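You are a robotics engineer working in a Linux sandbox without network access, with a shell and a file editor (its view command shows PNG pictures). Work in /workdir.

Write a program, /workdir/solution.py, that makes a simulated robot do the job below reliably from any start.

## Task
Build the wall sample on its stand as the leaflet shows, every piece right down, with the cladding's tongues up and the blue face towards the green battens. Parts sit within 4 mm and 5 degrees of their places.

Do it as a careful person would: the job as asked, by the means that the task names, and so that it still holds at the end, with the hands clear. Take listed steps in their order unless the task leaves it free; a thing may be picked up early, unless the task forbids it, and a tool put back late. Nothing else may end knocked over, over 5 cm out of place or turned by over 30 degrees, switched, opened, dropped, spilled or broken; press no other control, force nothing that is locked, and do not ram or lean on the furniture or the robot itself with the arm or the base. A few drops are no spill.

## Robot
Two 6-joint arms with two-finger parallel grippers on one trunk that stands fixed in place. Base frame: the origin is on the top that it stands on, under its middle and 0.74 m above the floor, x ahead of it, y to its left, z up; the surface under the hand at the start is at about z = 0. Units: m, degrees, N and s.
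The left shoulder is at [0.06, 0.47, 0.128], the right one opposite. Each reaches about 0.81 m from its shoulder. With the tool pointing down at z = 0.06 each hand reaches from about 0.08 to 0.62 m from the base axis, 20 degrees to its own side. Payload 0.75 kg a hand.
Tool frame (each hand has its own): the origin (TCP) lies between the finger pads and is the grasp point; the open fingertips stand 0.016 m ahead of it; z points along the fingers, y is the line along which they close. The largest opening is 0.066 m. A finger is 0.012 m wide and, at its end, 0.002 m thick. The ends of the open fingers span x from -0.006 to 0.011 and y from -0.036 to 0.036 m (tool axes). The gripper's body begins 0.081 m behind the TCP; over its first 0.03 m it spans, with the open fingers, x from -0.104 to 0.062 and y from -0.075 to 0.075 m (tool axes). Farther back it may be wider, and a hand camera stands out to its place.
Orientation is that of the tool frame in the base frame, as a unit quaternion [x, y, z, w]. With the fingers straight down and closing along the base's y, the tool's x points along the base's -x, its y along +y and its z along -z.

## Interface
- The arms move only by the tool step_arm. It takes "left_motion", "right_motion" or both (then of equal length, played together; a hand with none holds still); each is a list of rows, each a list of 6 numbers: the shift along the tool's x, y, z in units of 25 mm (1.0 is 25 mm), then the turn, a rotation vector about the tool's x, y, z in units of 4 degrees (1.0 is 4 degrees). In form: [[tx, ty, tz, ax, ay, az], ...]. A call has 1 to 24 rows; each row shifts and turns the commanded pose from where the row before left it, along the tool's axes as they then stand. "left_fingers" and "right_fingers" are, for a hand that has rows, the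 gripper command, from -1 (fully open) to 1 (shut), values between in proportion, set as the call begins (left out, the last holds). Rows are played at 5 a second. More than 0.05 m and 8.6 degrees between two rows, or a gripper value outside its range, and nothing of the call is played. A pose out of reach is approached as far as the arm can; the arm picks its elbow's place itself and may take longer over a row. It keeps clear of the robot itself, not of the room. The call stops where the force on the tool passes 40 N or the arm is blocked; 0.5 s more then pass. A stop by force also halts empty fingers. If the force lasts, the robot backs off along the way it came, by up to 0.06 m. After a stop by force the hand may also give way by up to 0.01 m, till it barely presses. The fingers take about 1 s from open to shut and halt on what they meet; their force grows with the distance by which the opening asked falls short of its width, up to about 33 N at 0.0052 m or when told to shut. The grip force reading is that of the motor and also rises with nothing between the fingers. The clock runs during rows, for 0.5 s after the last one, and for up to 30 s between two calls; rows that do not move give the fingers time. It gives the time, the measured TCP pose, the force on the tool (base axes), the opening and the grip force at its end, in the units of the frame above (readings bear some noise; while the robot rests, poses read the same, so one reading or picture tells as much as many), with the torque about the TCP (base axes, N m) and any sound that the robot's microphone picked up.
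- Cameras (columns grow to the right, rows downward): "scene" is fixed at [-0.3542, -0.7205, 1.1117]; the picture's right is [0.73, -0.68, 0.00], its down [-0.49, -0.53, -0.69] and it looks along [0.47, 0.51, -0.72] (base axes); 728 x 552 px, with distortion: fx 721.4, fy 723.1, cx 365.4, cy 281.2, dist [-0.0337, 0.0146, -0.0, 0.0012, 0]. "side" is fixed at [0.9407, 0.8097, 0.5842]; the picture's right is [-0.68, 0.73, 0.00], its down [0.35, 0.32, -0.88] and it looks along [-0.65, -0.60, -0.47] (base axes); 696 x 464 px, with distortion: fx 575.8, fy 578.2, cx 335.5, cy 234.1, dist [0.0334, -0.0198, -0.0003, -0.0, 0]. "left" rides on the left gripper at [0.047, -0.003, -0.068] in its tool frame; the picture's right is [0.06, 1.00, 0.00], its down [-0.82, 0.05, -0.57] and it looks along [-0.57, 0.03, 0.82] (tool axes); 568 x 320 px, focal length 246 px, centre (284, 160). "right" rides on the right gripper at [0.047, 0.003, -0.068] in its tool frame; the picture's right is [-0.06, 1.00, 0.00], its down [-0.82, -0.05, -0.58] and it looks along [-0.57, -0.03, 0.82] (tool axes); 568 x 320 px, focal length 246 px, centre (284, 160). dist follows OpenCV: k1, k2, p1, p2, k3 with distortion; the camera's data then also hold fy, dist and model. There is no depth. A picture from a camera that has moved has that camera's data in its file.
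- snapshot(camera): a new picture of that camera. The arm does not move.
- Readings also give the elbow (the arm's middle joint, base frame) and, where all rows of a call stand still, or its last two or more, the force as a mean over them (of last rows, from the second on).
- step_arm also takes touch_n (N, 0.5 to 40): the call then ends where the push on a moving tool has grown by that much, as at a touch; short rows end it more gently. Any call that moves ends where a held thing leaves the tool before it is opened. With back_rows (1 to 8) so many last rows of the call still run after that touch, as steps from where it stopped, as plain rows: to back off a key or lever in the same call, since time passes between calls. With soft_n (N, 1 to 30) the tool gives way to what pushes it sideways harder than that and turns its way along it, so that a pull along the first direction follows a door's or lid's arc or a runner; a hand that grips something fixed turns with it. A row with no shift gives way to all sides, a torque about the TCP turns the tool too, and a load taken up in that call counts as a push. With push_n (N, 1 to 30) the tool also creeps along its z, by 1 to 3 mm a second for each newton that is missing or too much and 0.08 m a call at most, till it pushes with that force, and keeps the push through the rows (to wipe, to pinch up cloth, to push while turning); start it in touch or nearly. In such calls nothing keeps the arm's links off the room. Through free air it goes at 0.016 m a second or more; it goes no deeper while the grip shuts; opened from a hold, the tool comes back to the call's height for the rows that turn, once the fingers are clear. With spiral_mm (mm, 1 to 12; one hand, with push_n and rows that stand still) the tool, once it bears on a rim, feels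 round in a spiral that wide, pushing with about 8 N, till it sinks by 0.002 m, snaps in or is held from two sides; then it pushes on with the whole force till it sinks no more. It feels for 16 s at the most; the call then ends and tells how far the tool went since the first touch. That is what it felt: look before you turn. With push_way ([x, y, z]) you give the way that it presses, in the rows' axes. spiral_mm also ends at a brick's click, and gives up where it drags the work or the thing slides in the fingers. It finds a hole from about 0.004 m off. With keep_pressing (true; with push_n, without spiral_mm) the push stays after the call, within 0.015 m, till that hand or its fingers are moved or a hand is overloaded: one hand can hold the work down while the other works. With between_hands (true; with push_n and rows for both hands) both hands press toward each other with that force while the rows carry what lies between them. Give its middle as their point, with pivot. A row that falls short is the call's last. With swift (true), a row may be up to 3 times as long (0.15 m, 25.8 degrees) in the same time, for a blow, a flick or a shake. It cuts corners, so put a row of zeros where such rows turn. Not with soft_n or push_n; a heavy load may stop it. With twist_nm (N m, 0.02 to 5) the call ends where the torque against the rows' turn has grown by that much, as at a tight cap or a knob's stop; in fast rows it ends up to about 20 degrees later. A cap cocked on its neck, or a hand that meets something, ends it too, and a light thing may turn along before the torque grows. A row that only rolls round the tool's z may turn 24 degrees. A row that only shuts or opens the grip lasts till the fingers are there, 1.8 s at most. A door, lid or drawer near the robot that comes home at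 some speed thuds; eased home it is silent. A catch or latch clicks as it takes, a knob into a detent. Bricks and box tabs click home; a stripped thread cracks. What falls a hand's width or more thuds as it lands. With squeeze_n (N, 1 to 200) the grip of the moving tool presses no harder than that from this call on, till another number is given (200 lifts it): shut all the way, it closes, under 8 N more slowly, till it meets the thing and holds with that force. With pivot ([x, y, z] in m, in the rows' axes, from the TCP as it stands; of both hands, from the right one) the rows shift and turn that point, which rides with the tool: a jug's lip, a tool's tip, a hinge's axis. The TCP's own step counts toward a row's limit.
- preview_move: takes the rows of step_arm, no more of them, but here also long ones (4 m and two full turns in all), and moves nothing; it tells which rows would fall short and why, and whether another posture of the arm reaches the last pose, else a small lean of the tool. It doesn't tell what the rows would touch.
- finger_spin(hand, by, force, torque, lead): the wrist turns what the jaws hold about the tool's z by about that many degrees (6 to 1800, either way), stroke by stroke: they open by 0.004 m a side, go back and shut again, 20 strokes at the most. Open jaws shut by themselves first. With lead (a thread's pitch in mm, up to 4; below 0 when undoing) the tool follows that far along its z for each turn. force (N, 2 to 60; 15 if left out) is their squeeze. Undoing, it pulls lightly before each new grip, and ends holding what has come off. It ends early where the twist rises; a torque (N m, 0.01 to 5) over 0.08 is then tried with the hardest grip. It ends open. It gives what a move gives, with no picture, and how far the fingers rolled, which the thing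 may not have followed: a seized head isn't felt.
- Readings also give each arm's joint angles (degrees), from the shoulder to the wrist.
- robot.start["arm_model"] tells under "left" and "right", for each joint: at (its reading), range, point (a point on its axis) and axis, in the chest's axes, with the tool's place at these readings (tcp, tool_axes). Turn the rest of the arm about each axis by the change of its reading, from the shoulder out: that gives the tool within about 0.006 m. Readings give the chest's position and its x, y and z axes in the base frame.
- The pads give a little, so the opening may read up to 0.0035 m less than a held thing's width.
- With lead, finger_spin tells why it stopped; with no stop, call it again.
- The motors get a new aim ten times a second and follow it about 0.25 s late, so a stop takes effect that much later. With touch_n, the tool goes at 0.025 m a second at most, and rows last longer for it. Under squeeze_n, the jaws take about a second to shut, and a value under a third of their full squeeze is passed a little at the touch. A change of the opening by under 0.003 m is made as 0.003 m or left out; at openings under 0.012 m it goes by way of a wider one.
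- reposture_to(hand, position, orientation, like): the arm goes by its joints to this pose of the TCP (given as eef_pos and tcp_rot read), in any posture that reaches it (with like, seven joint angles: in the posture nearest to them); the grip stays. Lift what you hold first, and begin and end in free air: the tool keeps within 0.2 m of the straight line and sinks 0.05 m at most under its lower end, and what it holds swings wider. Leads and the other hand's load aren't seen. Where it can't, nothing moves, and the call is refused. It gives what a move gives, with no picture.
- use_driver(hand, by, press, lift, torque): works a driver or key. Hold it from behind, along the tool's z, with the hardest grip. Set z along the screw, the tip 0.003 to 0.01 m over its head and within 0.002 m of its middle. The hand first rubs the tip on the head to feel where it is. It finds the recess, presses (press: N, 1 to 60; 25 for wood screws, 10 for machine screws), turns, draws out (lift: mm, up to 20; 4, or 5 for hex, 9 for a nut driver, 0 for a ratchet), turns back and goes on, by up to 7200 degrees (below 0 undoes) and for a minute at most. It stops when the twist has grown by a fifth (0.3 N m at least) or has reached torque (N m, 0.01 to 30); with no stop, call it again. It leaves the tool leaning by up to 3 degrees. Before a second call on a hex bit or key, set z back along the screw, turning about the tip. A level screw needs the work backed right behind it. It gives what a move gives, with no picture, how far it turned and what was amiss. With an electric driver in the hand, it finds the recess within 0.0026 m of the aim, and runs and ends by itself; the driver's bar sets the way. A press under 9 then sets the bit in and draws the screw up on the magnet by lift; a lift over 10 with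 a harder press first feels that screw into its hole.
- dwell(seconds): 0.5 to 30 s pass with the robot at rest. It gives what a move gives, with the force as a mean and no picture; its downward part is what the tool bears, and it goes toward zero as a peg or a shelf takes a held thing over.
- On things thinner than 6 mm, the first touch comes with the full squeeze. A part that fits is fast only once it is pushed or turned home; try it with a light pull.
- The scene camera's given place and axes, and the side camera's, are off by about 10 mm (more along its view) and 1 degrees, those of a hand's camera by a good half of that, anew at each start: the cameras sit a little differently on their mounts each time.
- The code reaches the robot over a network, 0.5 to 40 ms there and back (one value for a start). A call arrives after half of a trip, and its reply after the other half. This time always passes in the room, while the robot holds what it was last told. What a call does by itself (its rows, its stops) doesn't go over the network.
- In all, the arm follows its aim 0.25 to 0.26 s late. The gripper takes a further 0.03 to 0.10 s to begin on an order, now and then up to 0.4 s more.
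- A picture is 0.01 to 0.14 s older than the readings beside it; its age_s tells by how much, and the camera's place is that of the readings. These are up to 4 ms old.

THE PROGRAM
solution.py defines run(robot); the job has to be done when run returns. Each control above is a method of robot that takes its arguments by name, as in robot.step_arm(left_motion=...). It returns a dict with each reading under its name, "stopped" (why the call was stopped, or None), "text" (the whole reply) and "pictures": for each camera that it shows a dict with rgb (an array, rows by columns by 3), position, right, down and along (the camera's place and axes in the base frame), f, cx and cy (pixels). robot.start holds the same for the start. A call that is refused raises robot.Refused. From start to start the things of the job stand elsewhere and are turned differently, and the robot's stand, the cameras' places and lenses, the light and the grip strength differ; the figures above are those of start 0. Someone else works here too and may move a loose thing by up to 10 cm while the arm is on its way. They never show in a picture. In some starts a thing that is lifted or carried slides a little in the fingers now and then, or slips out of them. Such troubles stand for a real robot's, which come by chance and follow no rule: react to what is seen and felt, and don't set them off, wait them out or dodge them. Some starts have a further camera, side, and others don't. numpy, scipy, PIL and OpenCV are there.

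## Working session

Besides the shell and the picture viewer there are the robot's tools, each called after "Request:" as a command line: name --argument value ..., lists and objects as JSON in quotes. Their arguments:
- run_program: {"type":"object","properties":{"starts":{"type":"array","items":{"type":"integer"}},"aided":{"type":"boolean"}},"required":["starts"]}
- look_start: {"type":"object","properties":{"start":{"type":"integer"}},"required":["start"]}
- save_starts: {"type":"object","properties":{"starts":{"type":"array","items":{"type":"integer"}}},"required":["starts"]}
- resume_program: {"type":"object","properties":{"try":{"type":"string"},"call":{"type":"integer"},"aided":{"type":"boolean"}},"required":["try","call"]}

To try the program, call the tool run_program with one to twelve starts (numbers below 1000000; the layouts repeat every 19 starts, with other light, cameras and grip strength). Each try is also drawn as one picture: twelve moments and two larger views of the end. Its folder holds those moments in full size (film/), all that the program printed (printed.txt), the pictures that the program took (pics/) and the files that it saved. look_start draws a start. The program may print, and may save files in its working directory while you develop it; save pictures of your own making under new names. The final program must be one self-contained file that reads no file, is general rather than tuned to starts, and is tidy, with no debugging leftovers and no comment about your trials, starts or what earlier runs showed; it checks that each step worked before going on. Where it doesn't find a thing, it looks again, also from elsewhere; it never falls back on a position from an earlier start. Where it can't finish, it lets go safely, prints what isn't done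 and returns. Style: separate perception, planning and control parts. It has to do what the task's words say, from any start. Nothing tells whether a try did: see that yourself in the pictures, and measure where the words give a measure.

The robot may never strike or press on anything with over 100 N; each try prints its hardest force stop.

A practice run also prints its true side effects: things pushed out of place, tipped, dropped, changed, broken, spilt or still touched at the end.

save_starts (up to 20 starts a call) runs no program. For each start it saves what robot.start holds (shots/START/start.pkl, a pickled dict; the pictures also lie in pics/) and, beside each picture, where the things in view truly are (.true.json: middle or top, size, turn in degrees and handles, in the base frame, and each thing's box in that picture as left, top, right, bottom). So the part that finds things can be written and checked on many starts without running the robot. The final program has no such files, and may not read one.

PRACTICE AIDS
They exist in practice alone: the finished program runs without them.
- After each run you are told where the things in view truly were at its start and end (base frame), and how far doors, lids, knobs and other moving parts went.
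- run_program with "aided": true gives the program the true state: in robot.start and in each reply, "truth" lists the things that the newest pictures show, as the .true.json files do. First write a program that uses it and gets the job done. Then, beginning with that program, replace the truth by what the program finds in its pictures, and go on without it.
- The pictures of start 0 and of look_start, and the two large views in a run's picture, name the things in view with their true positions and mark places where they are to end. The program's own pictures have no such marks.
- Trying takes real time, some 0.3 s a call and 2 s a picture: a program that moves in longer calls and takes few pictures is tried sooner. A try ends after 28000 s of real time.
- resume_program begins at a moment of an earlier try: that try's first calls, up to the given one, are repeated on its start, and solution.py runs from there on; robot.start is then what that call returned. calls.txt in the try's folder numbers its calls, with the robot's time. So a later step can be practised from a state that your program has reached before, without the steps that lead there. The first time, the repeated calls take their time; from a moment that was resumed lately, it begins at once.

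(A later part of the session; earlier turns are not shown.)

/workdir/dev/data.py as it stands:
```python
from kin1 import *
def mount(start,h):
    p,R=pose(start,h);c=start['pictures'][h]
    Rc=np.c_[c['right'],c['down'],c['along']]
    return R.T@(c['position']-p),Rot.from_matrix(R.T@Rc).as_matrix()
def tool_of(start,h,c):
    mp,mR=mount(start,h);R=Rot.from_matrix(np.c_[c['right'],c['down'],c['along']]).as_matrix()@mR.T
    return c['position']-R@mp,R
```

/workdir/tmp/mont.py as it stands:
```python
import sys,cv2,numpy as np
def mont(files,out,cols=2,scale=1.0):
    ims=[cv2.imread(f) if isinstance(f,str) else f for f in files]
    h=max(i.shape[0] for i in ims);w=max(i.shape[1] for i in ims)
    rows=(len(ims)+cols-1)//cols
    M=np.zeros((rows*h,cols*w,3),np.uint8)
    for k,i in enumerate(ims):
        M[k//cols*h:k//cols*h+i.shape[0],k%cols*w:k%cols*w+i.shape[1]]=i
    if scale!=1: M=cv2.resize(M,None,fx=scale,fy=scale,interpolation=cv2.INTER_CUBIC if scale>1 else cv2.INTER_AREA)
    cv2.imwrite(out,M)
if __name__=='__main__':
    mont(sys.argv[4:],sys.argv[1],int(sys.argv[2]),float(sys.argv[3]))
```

View /workdir/tmp/a.png

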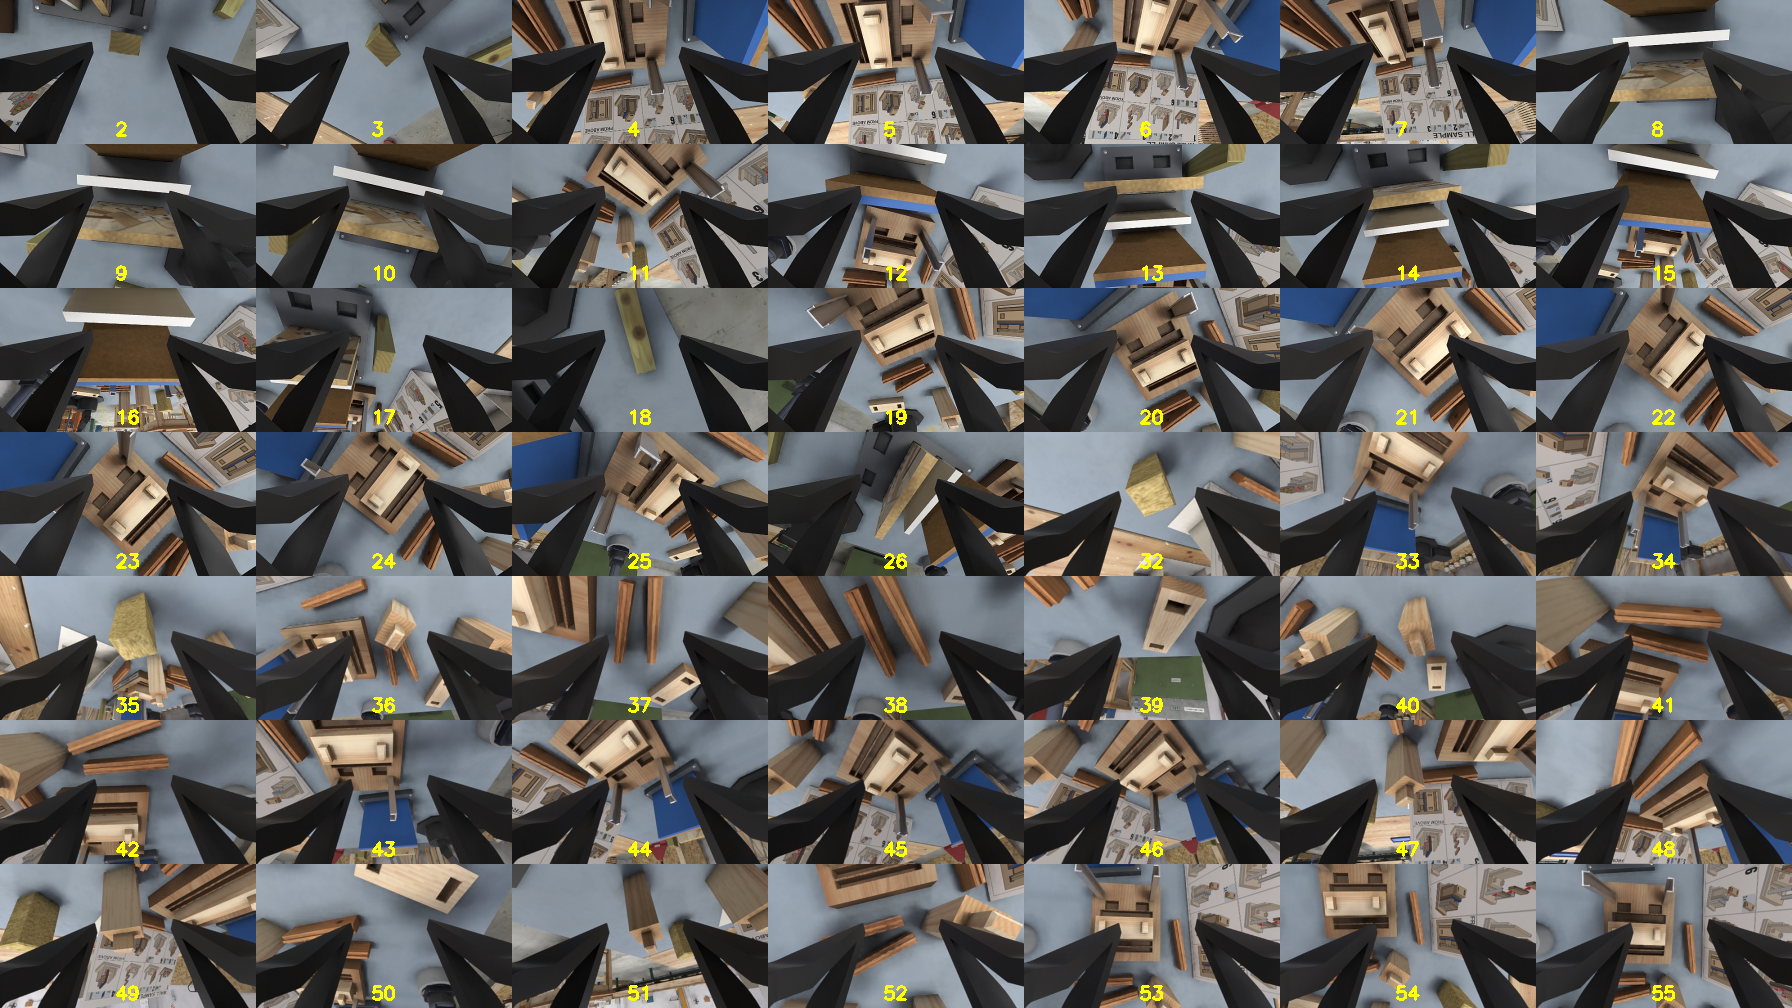

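```bash
cd /workdir; cat >> dev/data.py <<'E'
import cv2
class Cam:
    def __init__(s,c):
        s.p=np.array(c['position'],float);s.R=Rot.from_matrix(np.c_[c['right'],c['down'],c['along']]).as_matrix()
        s.f=np.array([c['f'],c.get('fy',c['f'])]);s.c=np.array([c['cx'],c['cy']]);s.dist=np.array(c.get('dist',np.zeros(5)),float);s.rgb=c['rgb']
    def K(s): return np.array([[s.f[0],0,s.c[0]],[0,s.f[1],s.c[1]],[0,0,1]])
    def proj(s,P):
        X=(np.asarray(P,float)-s.p)@s.R
        return cv2.projectPoints(X.reshape(-1,3),np.zeros(3),np.zeros(3),s.K(),s.dist)[0].reshape(-1,2)
def getlog(run): return pickle.load(open(f'/workdir/runs/{run}/log.pkl','rb'))
def pic(D,i): return list(D['log'][i]['pictures'].values())[0]
def zoom(im,x0,y0,x1,y1,k,grid=20,gamma=0.75):
    im=(255*(im/255.)**gamma).astype(np.uint8)
    o=cv2.resize(im[y0:y1,x0:x1,::-1],None,fx=k,fy=k,interpolation=cv2.INTER_CUBIC)
    if grid:
      for x in range(-(-x0//grid)*grid,x1,grid):
        X=int((x-x0+.5)*k);cv2.line(o,(X,0),(X,8),(0,255,255));cv2.putText(o,str(x),(X-12,20),0,0.4,(0,255,255))
      for y in range(-(-y0//grid)*grid,y1,grid):
        Y=int((y-y0+.5)*k);cv2.line(o,(0,Y),(8,Y),(0,255,255));cv2.putText(o,str(y),(10,Y+4),0,0.4,(0,255,255))
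    return o
E
python3 - <<'E'
import sys;sys.path[:0]=['dev','tmp']
from data import *
from mont import mont
A=getlog('005_start13');B=getlog('005_start8')
mont([zoom(pic(A,6)['rgb'],140,0,400,230,3.6),zoom(pic(A,13)['rgb'],90,0,350,230,3.6),zoom(pic(B,19)['rgb'],80,0,400,230,2.9),zoom(pic(B,43)['rgb'],100,0,360,230,3.6)],'tmp/a.png',2)
E
```

```text
(no output)
```

View /workdir/tmp/a.png

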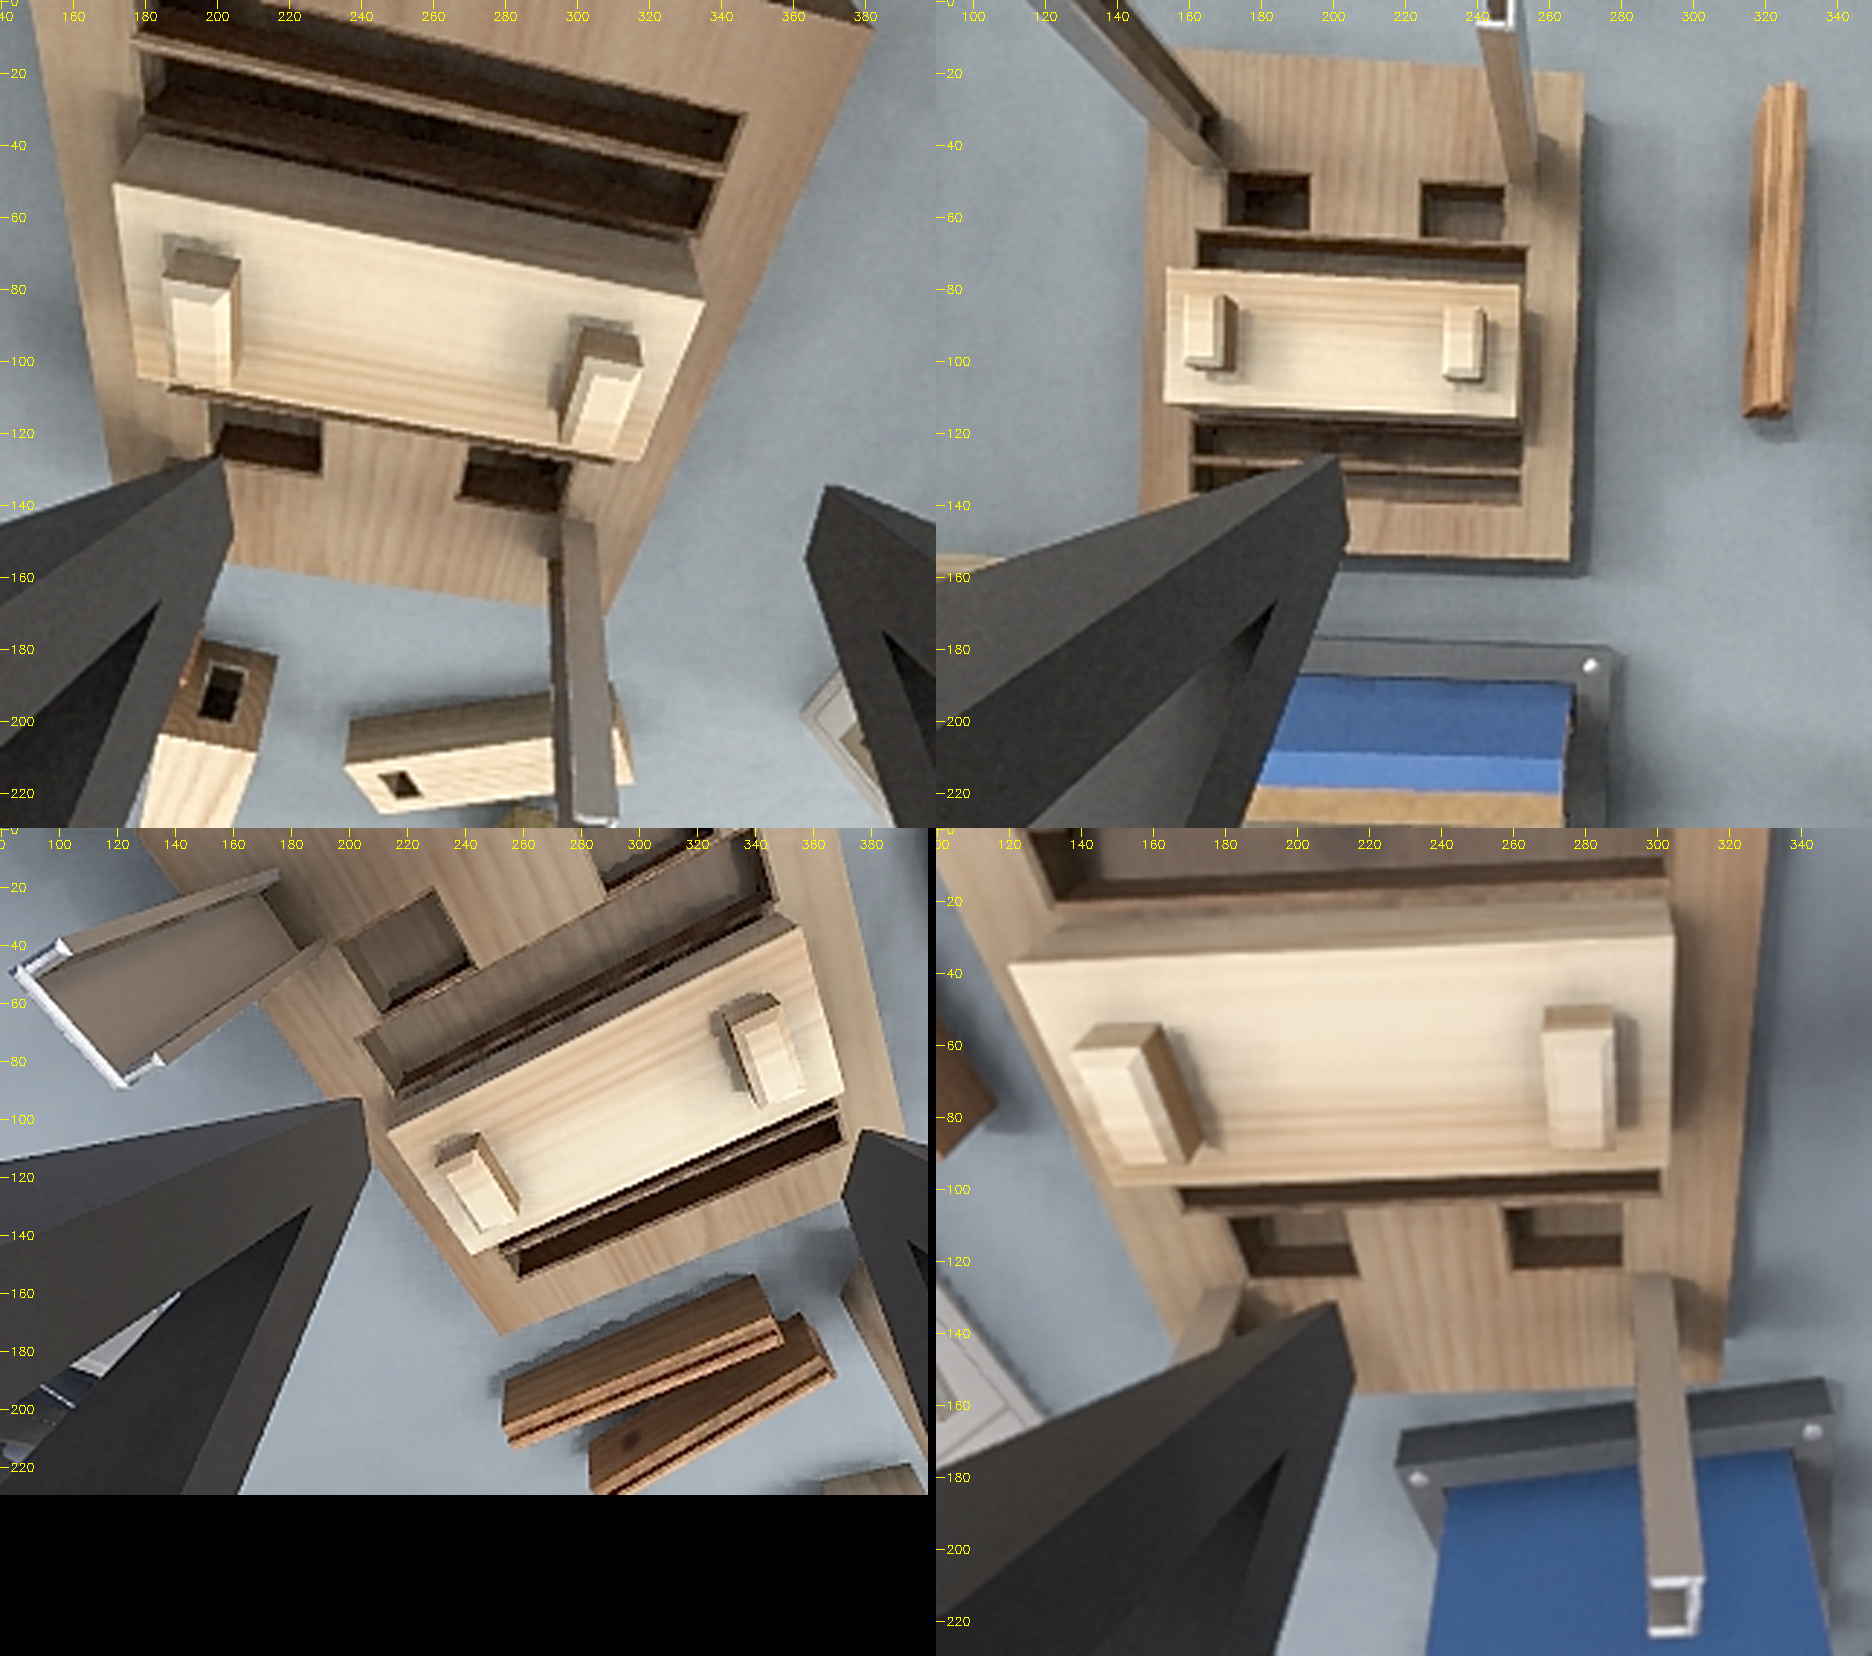

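```bash
cd /workdir; cat > tmp/manual.py <<'E'
import sys;sys.path[:0]=['dev','tmp']
from data import *
from scipy.optimize import least_squares
A=getlog('005_start13');B=getlog('005_start8')
V={'A6':(A,6,3.6,140,0,0),'A13':(A,13,3.6,90,936,0),'B19':(B,19,2.9,80,0,828),'B43':(B,43,3.6,100,936,828)}
pts={'A6':'''xs0,-ys,zs,113,183;xs0,ys,zs,705,301;xs1,ys,zs,640,461;xs1,-ys,zs,137,377;-115,100,zb,874,27;115,100,zb,608,615;xp0,yl,zb,749,113;xp1,yl,zb,725,174;xp1,-yl,zb,133,42;xb1,-yb0,zb,322,472;xb1,yb0,zb,456,497''',
'A13':'''115,-100,zb,1584,73;-115,-100,zb,1568,562;xs1,ys,zs,1167,268;xs1,-ys,zs,1522,285;xs0,-ys,zs,1518,418;xs0,ys,zs,1164,402;xf1,yl,zb,1197,229;xf1,-yl,zb,1528,245;xb1,yb1,zb,1227,171;xb1,yb0,zb,1311,174;xb1,-yb0,zb,1421,181;xb1,-yb1,zb,1505,185;xo1,yl,zb,1192,421;xp0,-yl,zb,1521,506;xp1,-yl,zb,1522,467''',
'B19':'''-115,100,zb,502,1335;xs1,ys,zs,386,1130;xs1,-ys,zs,800,926;xs0,-ys,zs,843,1091;xs0,ys,zs,472,1255;xf1,yl,zb,354,1040;xf0,yl,zb,397,1097;xf0,-yl,zb,778,901;xb1,yb1,zb,338,940;xb1,yb0,zb,434,887;xp0,yl,zb,518,1279;xp0,-yl,zb,843,1141;xc1,yc1,158,10,972;xc0,yc1,158,123,1089;xc1,yc0,158,63,939;xc0,yc0,158,162,1066;xc1,yc0,zb,276,868;xc0,yc0,zb,329,945''',
'B43':'''xs0,-ys,zs,1009,965;xs0,ys,zs,1675,936;xs1,ys,zs,1669,1165;xs1,-ys,zs,1114,1186;115,100,zb,1722,1380;xb1,-yb1,zb,1246,1277;xb1,-yb0,zb,1362,1274;xb1,yb0,zb,1507,1269;xb1,yb1,zb,1625,1266;xf1,-yl,zb,1181,1211;xf1,yl,zb,1663,1198;xo1,-yl,zb,1057,909;xo1,yl,zb,1668,876;xc0,yc0,158,1646,1575;xc0,yc1,158,1705,1575;xc1,yc0,158,1648,1637;xc1,yc1,158,1697,1635;xc0,yc0,zb,1631,1272;xc0,yc1,zb,1668,1272;xt0,yt0,zt,1541,1031;xt0,yt1,zt,1615,1030;xt1,yt0,zt,1550,1149;xt1,yt1,zt,1617,1147;xt0,yt0,zs,1546,1008;xt0,yt1,zs,1613,1006;xt0,-yt1,zt,1072,1050;xt0,-yt0,zt,1142,1047;xt0,-yt0,zs,1162,1023;xt1,-yt0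,zs,1204,1140;xt1,-yt0,zt,1189,1162'''}
par=dict(xs0=-55,xs1=3,ys=76,zs=58,zb=28,xp0=-90,xp1=-75,yl=80,xb1=55,yb0=25,yb1=65,xf1=30,xf0=5,xo1=-56,xc0=55,xc1=80,yc0=68,yc1=80,xt0=-40,xt1=-10,yt0=45,yt1=62,zt=75)
names=list(par)
def res(x,show=False):
    d=dict(zip(names,x));r=[]
    for k,(n,(D,i,z,x0,ox,oy)) in enumerate(V.items()):
        c=Cam(pic(D,i));t=[t for t in D['truth'] if t['name']=='sample stand'][0]
        e=x[len(names)+6*k:][:6]
        if show: print(n,'cam err mm',e[:3].round(1),'deg',e[3:].round(2))
        c.p=c.p+e[:3]/1000;c.R=Rot.from_rotvec(np.radians(e[3:])).as_matrix()@c.R
        for s in pts[n].split(';'):
            v=np.array(eval(s,d),float)
            P=rz(np.radians(t['yaw']))@v[:3]/1000+[*t['centre'][:2],0]
            r+=list(c.proj(P)[0]-[x0+(v[3]-ox)/z-.5,(v[4]-oy)/z-.5])
    return np.array(r)
x=least_squares(res,np.r_[list(par.values()),np.zeros(24)],loss='soft_l1').x
print(dict(zip(names,x.round(1).tolist())));r=res(x,True);print(r.std(),np.abs(r).max())
E
python3 tmp/manual.py
```

```text
{'xs0': -52.0, 'xs1': 5.5, 'ys': 75.9, 'zs': 64.2, 'zb': 33.3, 'xp0': -89.8, 'xp1': -73.1, 'yl': 77.2, 'xb1': 60.6, 'yb0': 25.0, 'yb1': 64.3, 'xf1': 33.0, 'xf0': 7.4, 'xo1': -55.5, 'xc0': 62.4, 'xc1': 88.0, 'yc0': 66.9, 'yc1': 79.4, 'xt0': -37.1, 'xt1': -7.6, 'yt0': 46.0, 'yt1': 62.4, 'zt': 77.5}
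A6 cam err mm [-1.5  6.3  0.9] deg [1.76 0.77 1.9 ]
A13 cam err mm [ 4.6 -7.8  2.5] deg [1.06 1.85 0.95]
B19 cam err mm [-7.5 -4.2  9.5] deg [ 0.97 -3.3   1.42]
B43 cam err mm [-1.9  1.2  1.9] deg [ 2.58  0.35 -0.17]
0.4987119241590264 2.131520878599531
```

```bash
cd /workdir
python3 - <<'E'
import sys;sys.path[:0]=['dev','tmp']
from data import *
from mont import mont
A=getlog('005_start13')
mont([zoom(pic(A,i)['rgb'],0,60,568,320,1.7,40,0.5) for i in (62,60,59,58,61,30)],'tmp/a.png',2)
E
```

```text
(no output)
```

View /workdir/tmp/a.png

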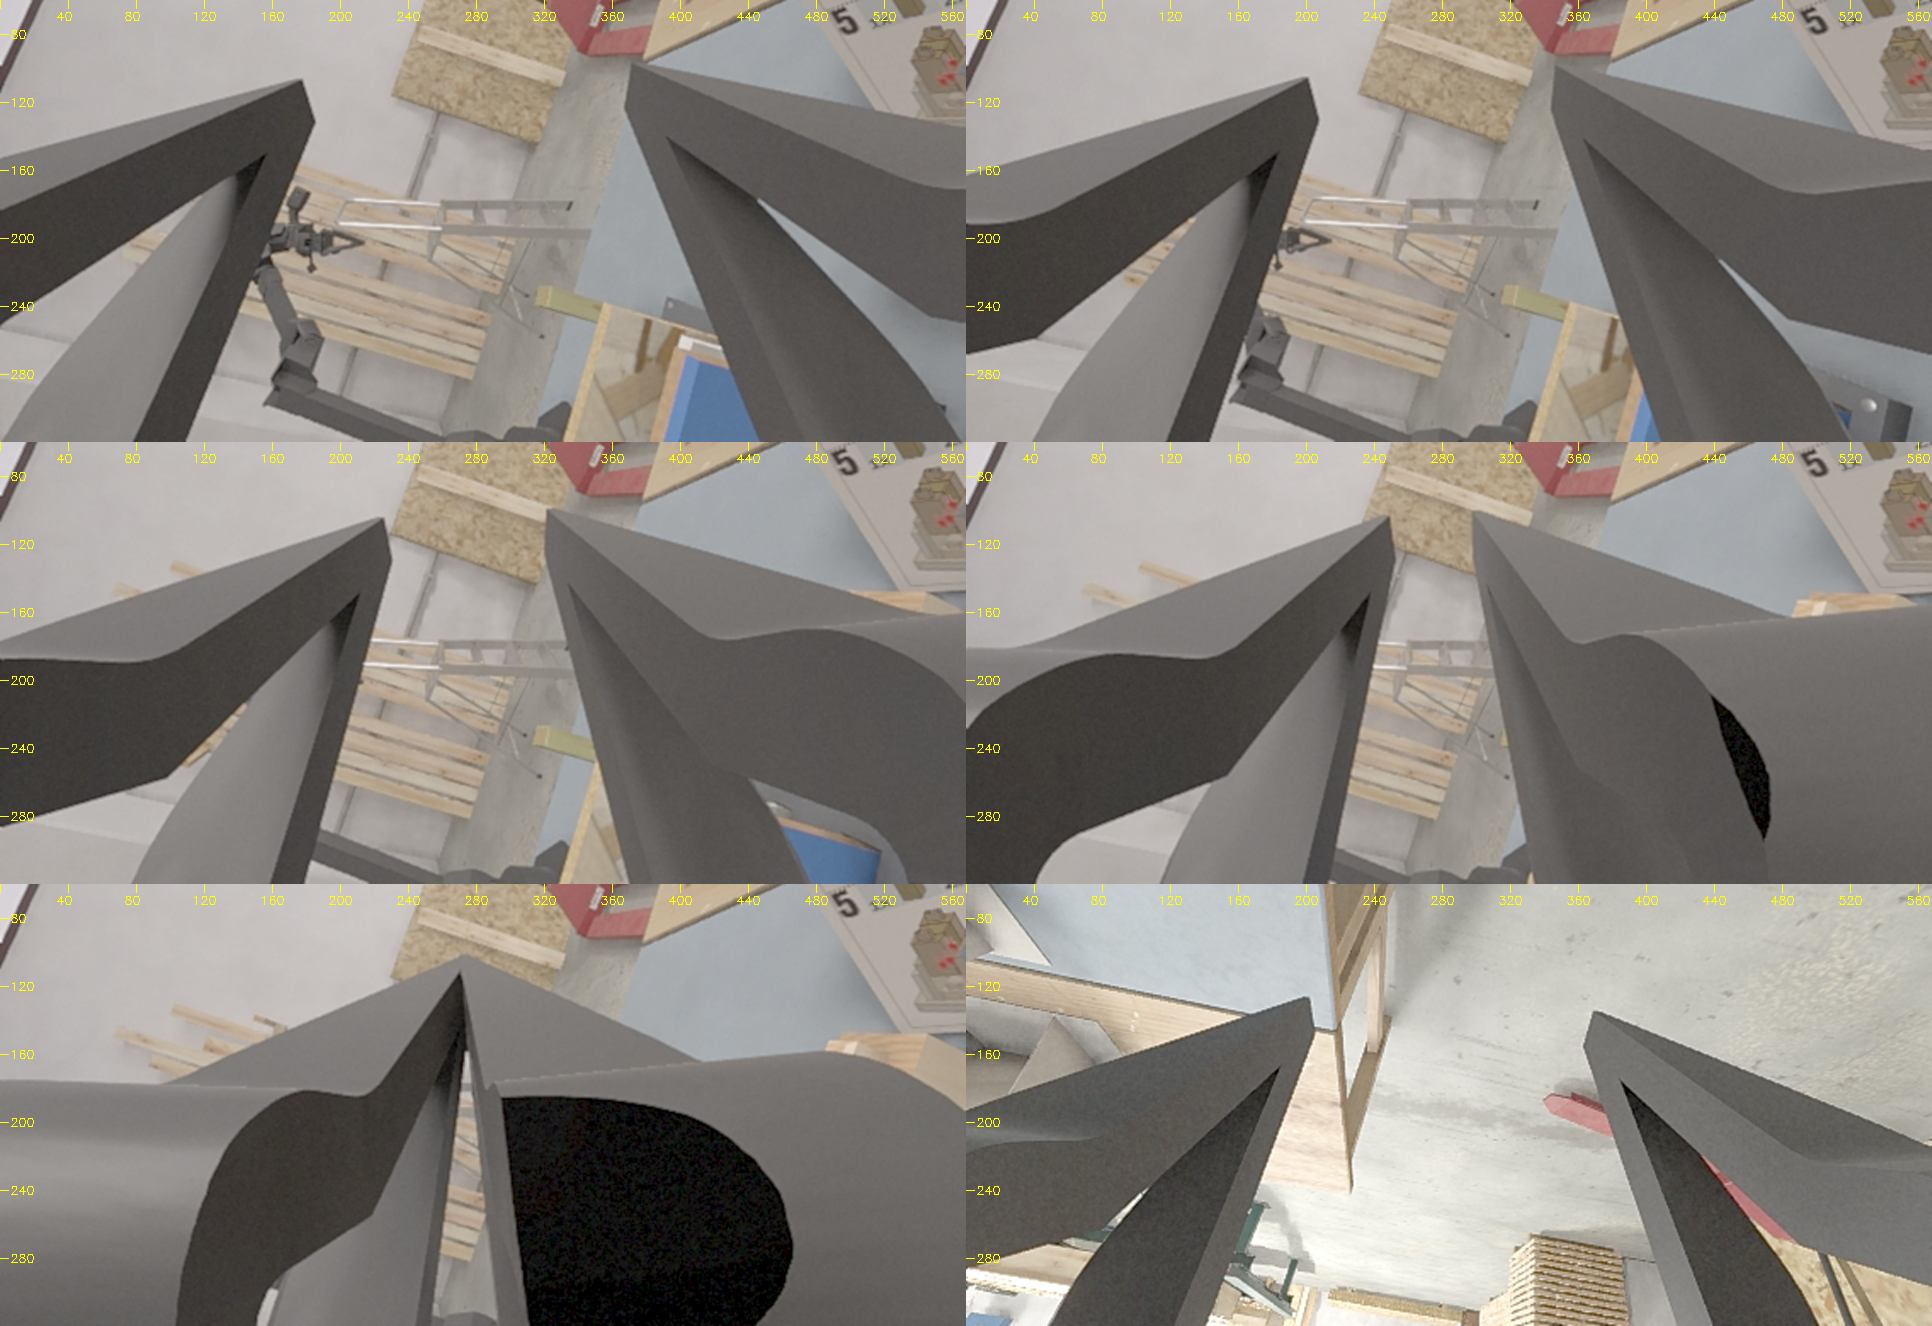

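```bash
cd /workdir; python3 - <<'E'
import sys;sys.path[:0]=['dev','tmp']
from data import *
from mont import mont
A=getlog('005_start13');B=getlog('005_start8')
z=lambda D,i,x,y:zoom(pic(D,i)['rgb'],x,y,x+200,y+200,3.1,40)
mont([z(B,49,180,20),z(B,36,220,30),z(B,38,150,10),z(B,48,190,0),z(B,39,230,0),z(A,32,190,0),z(B,17,100,0),z(B,26,170,0),z(A,3,180,0)],'tmp/a.png',3)
E
```

```text
(no output)
```

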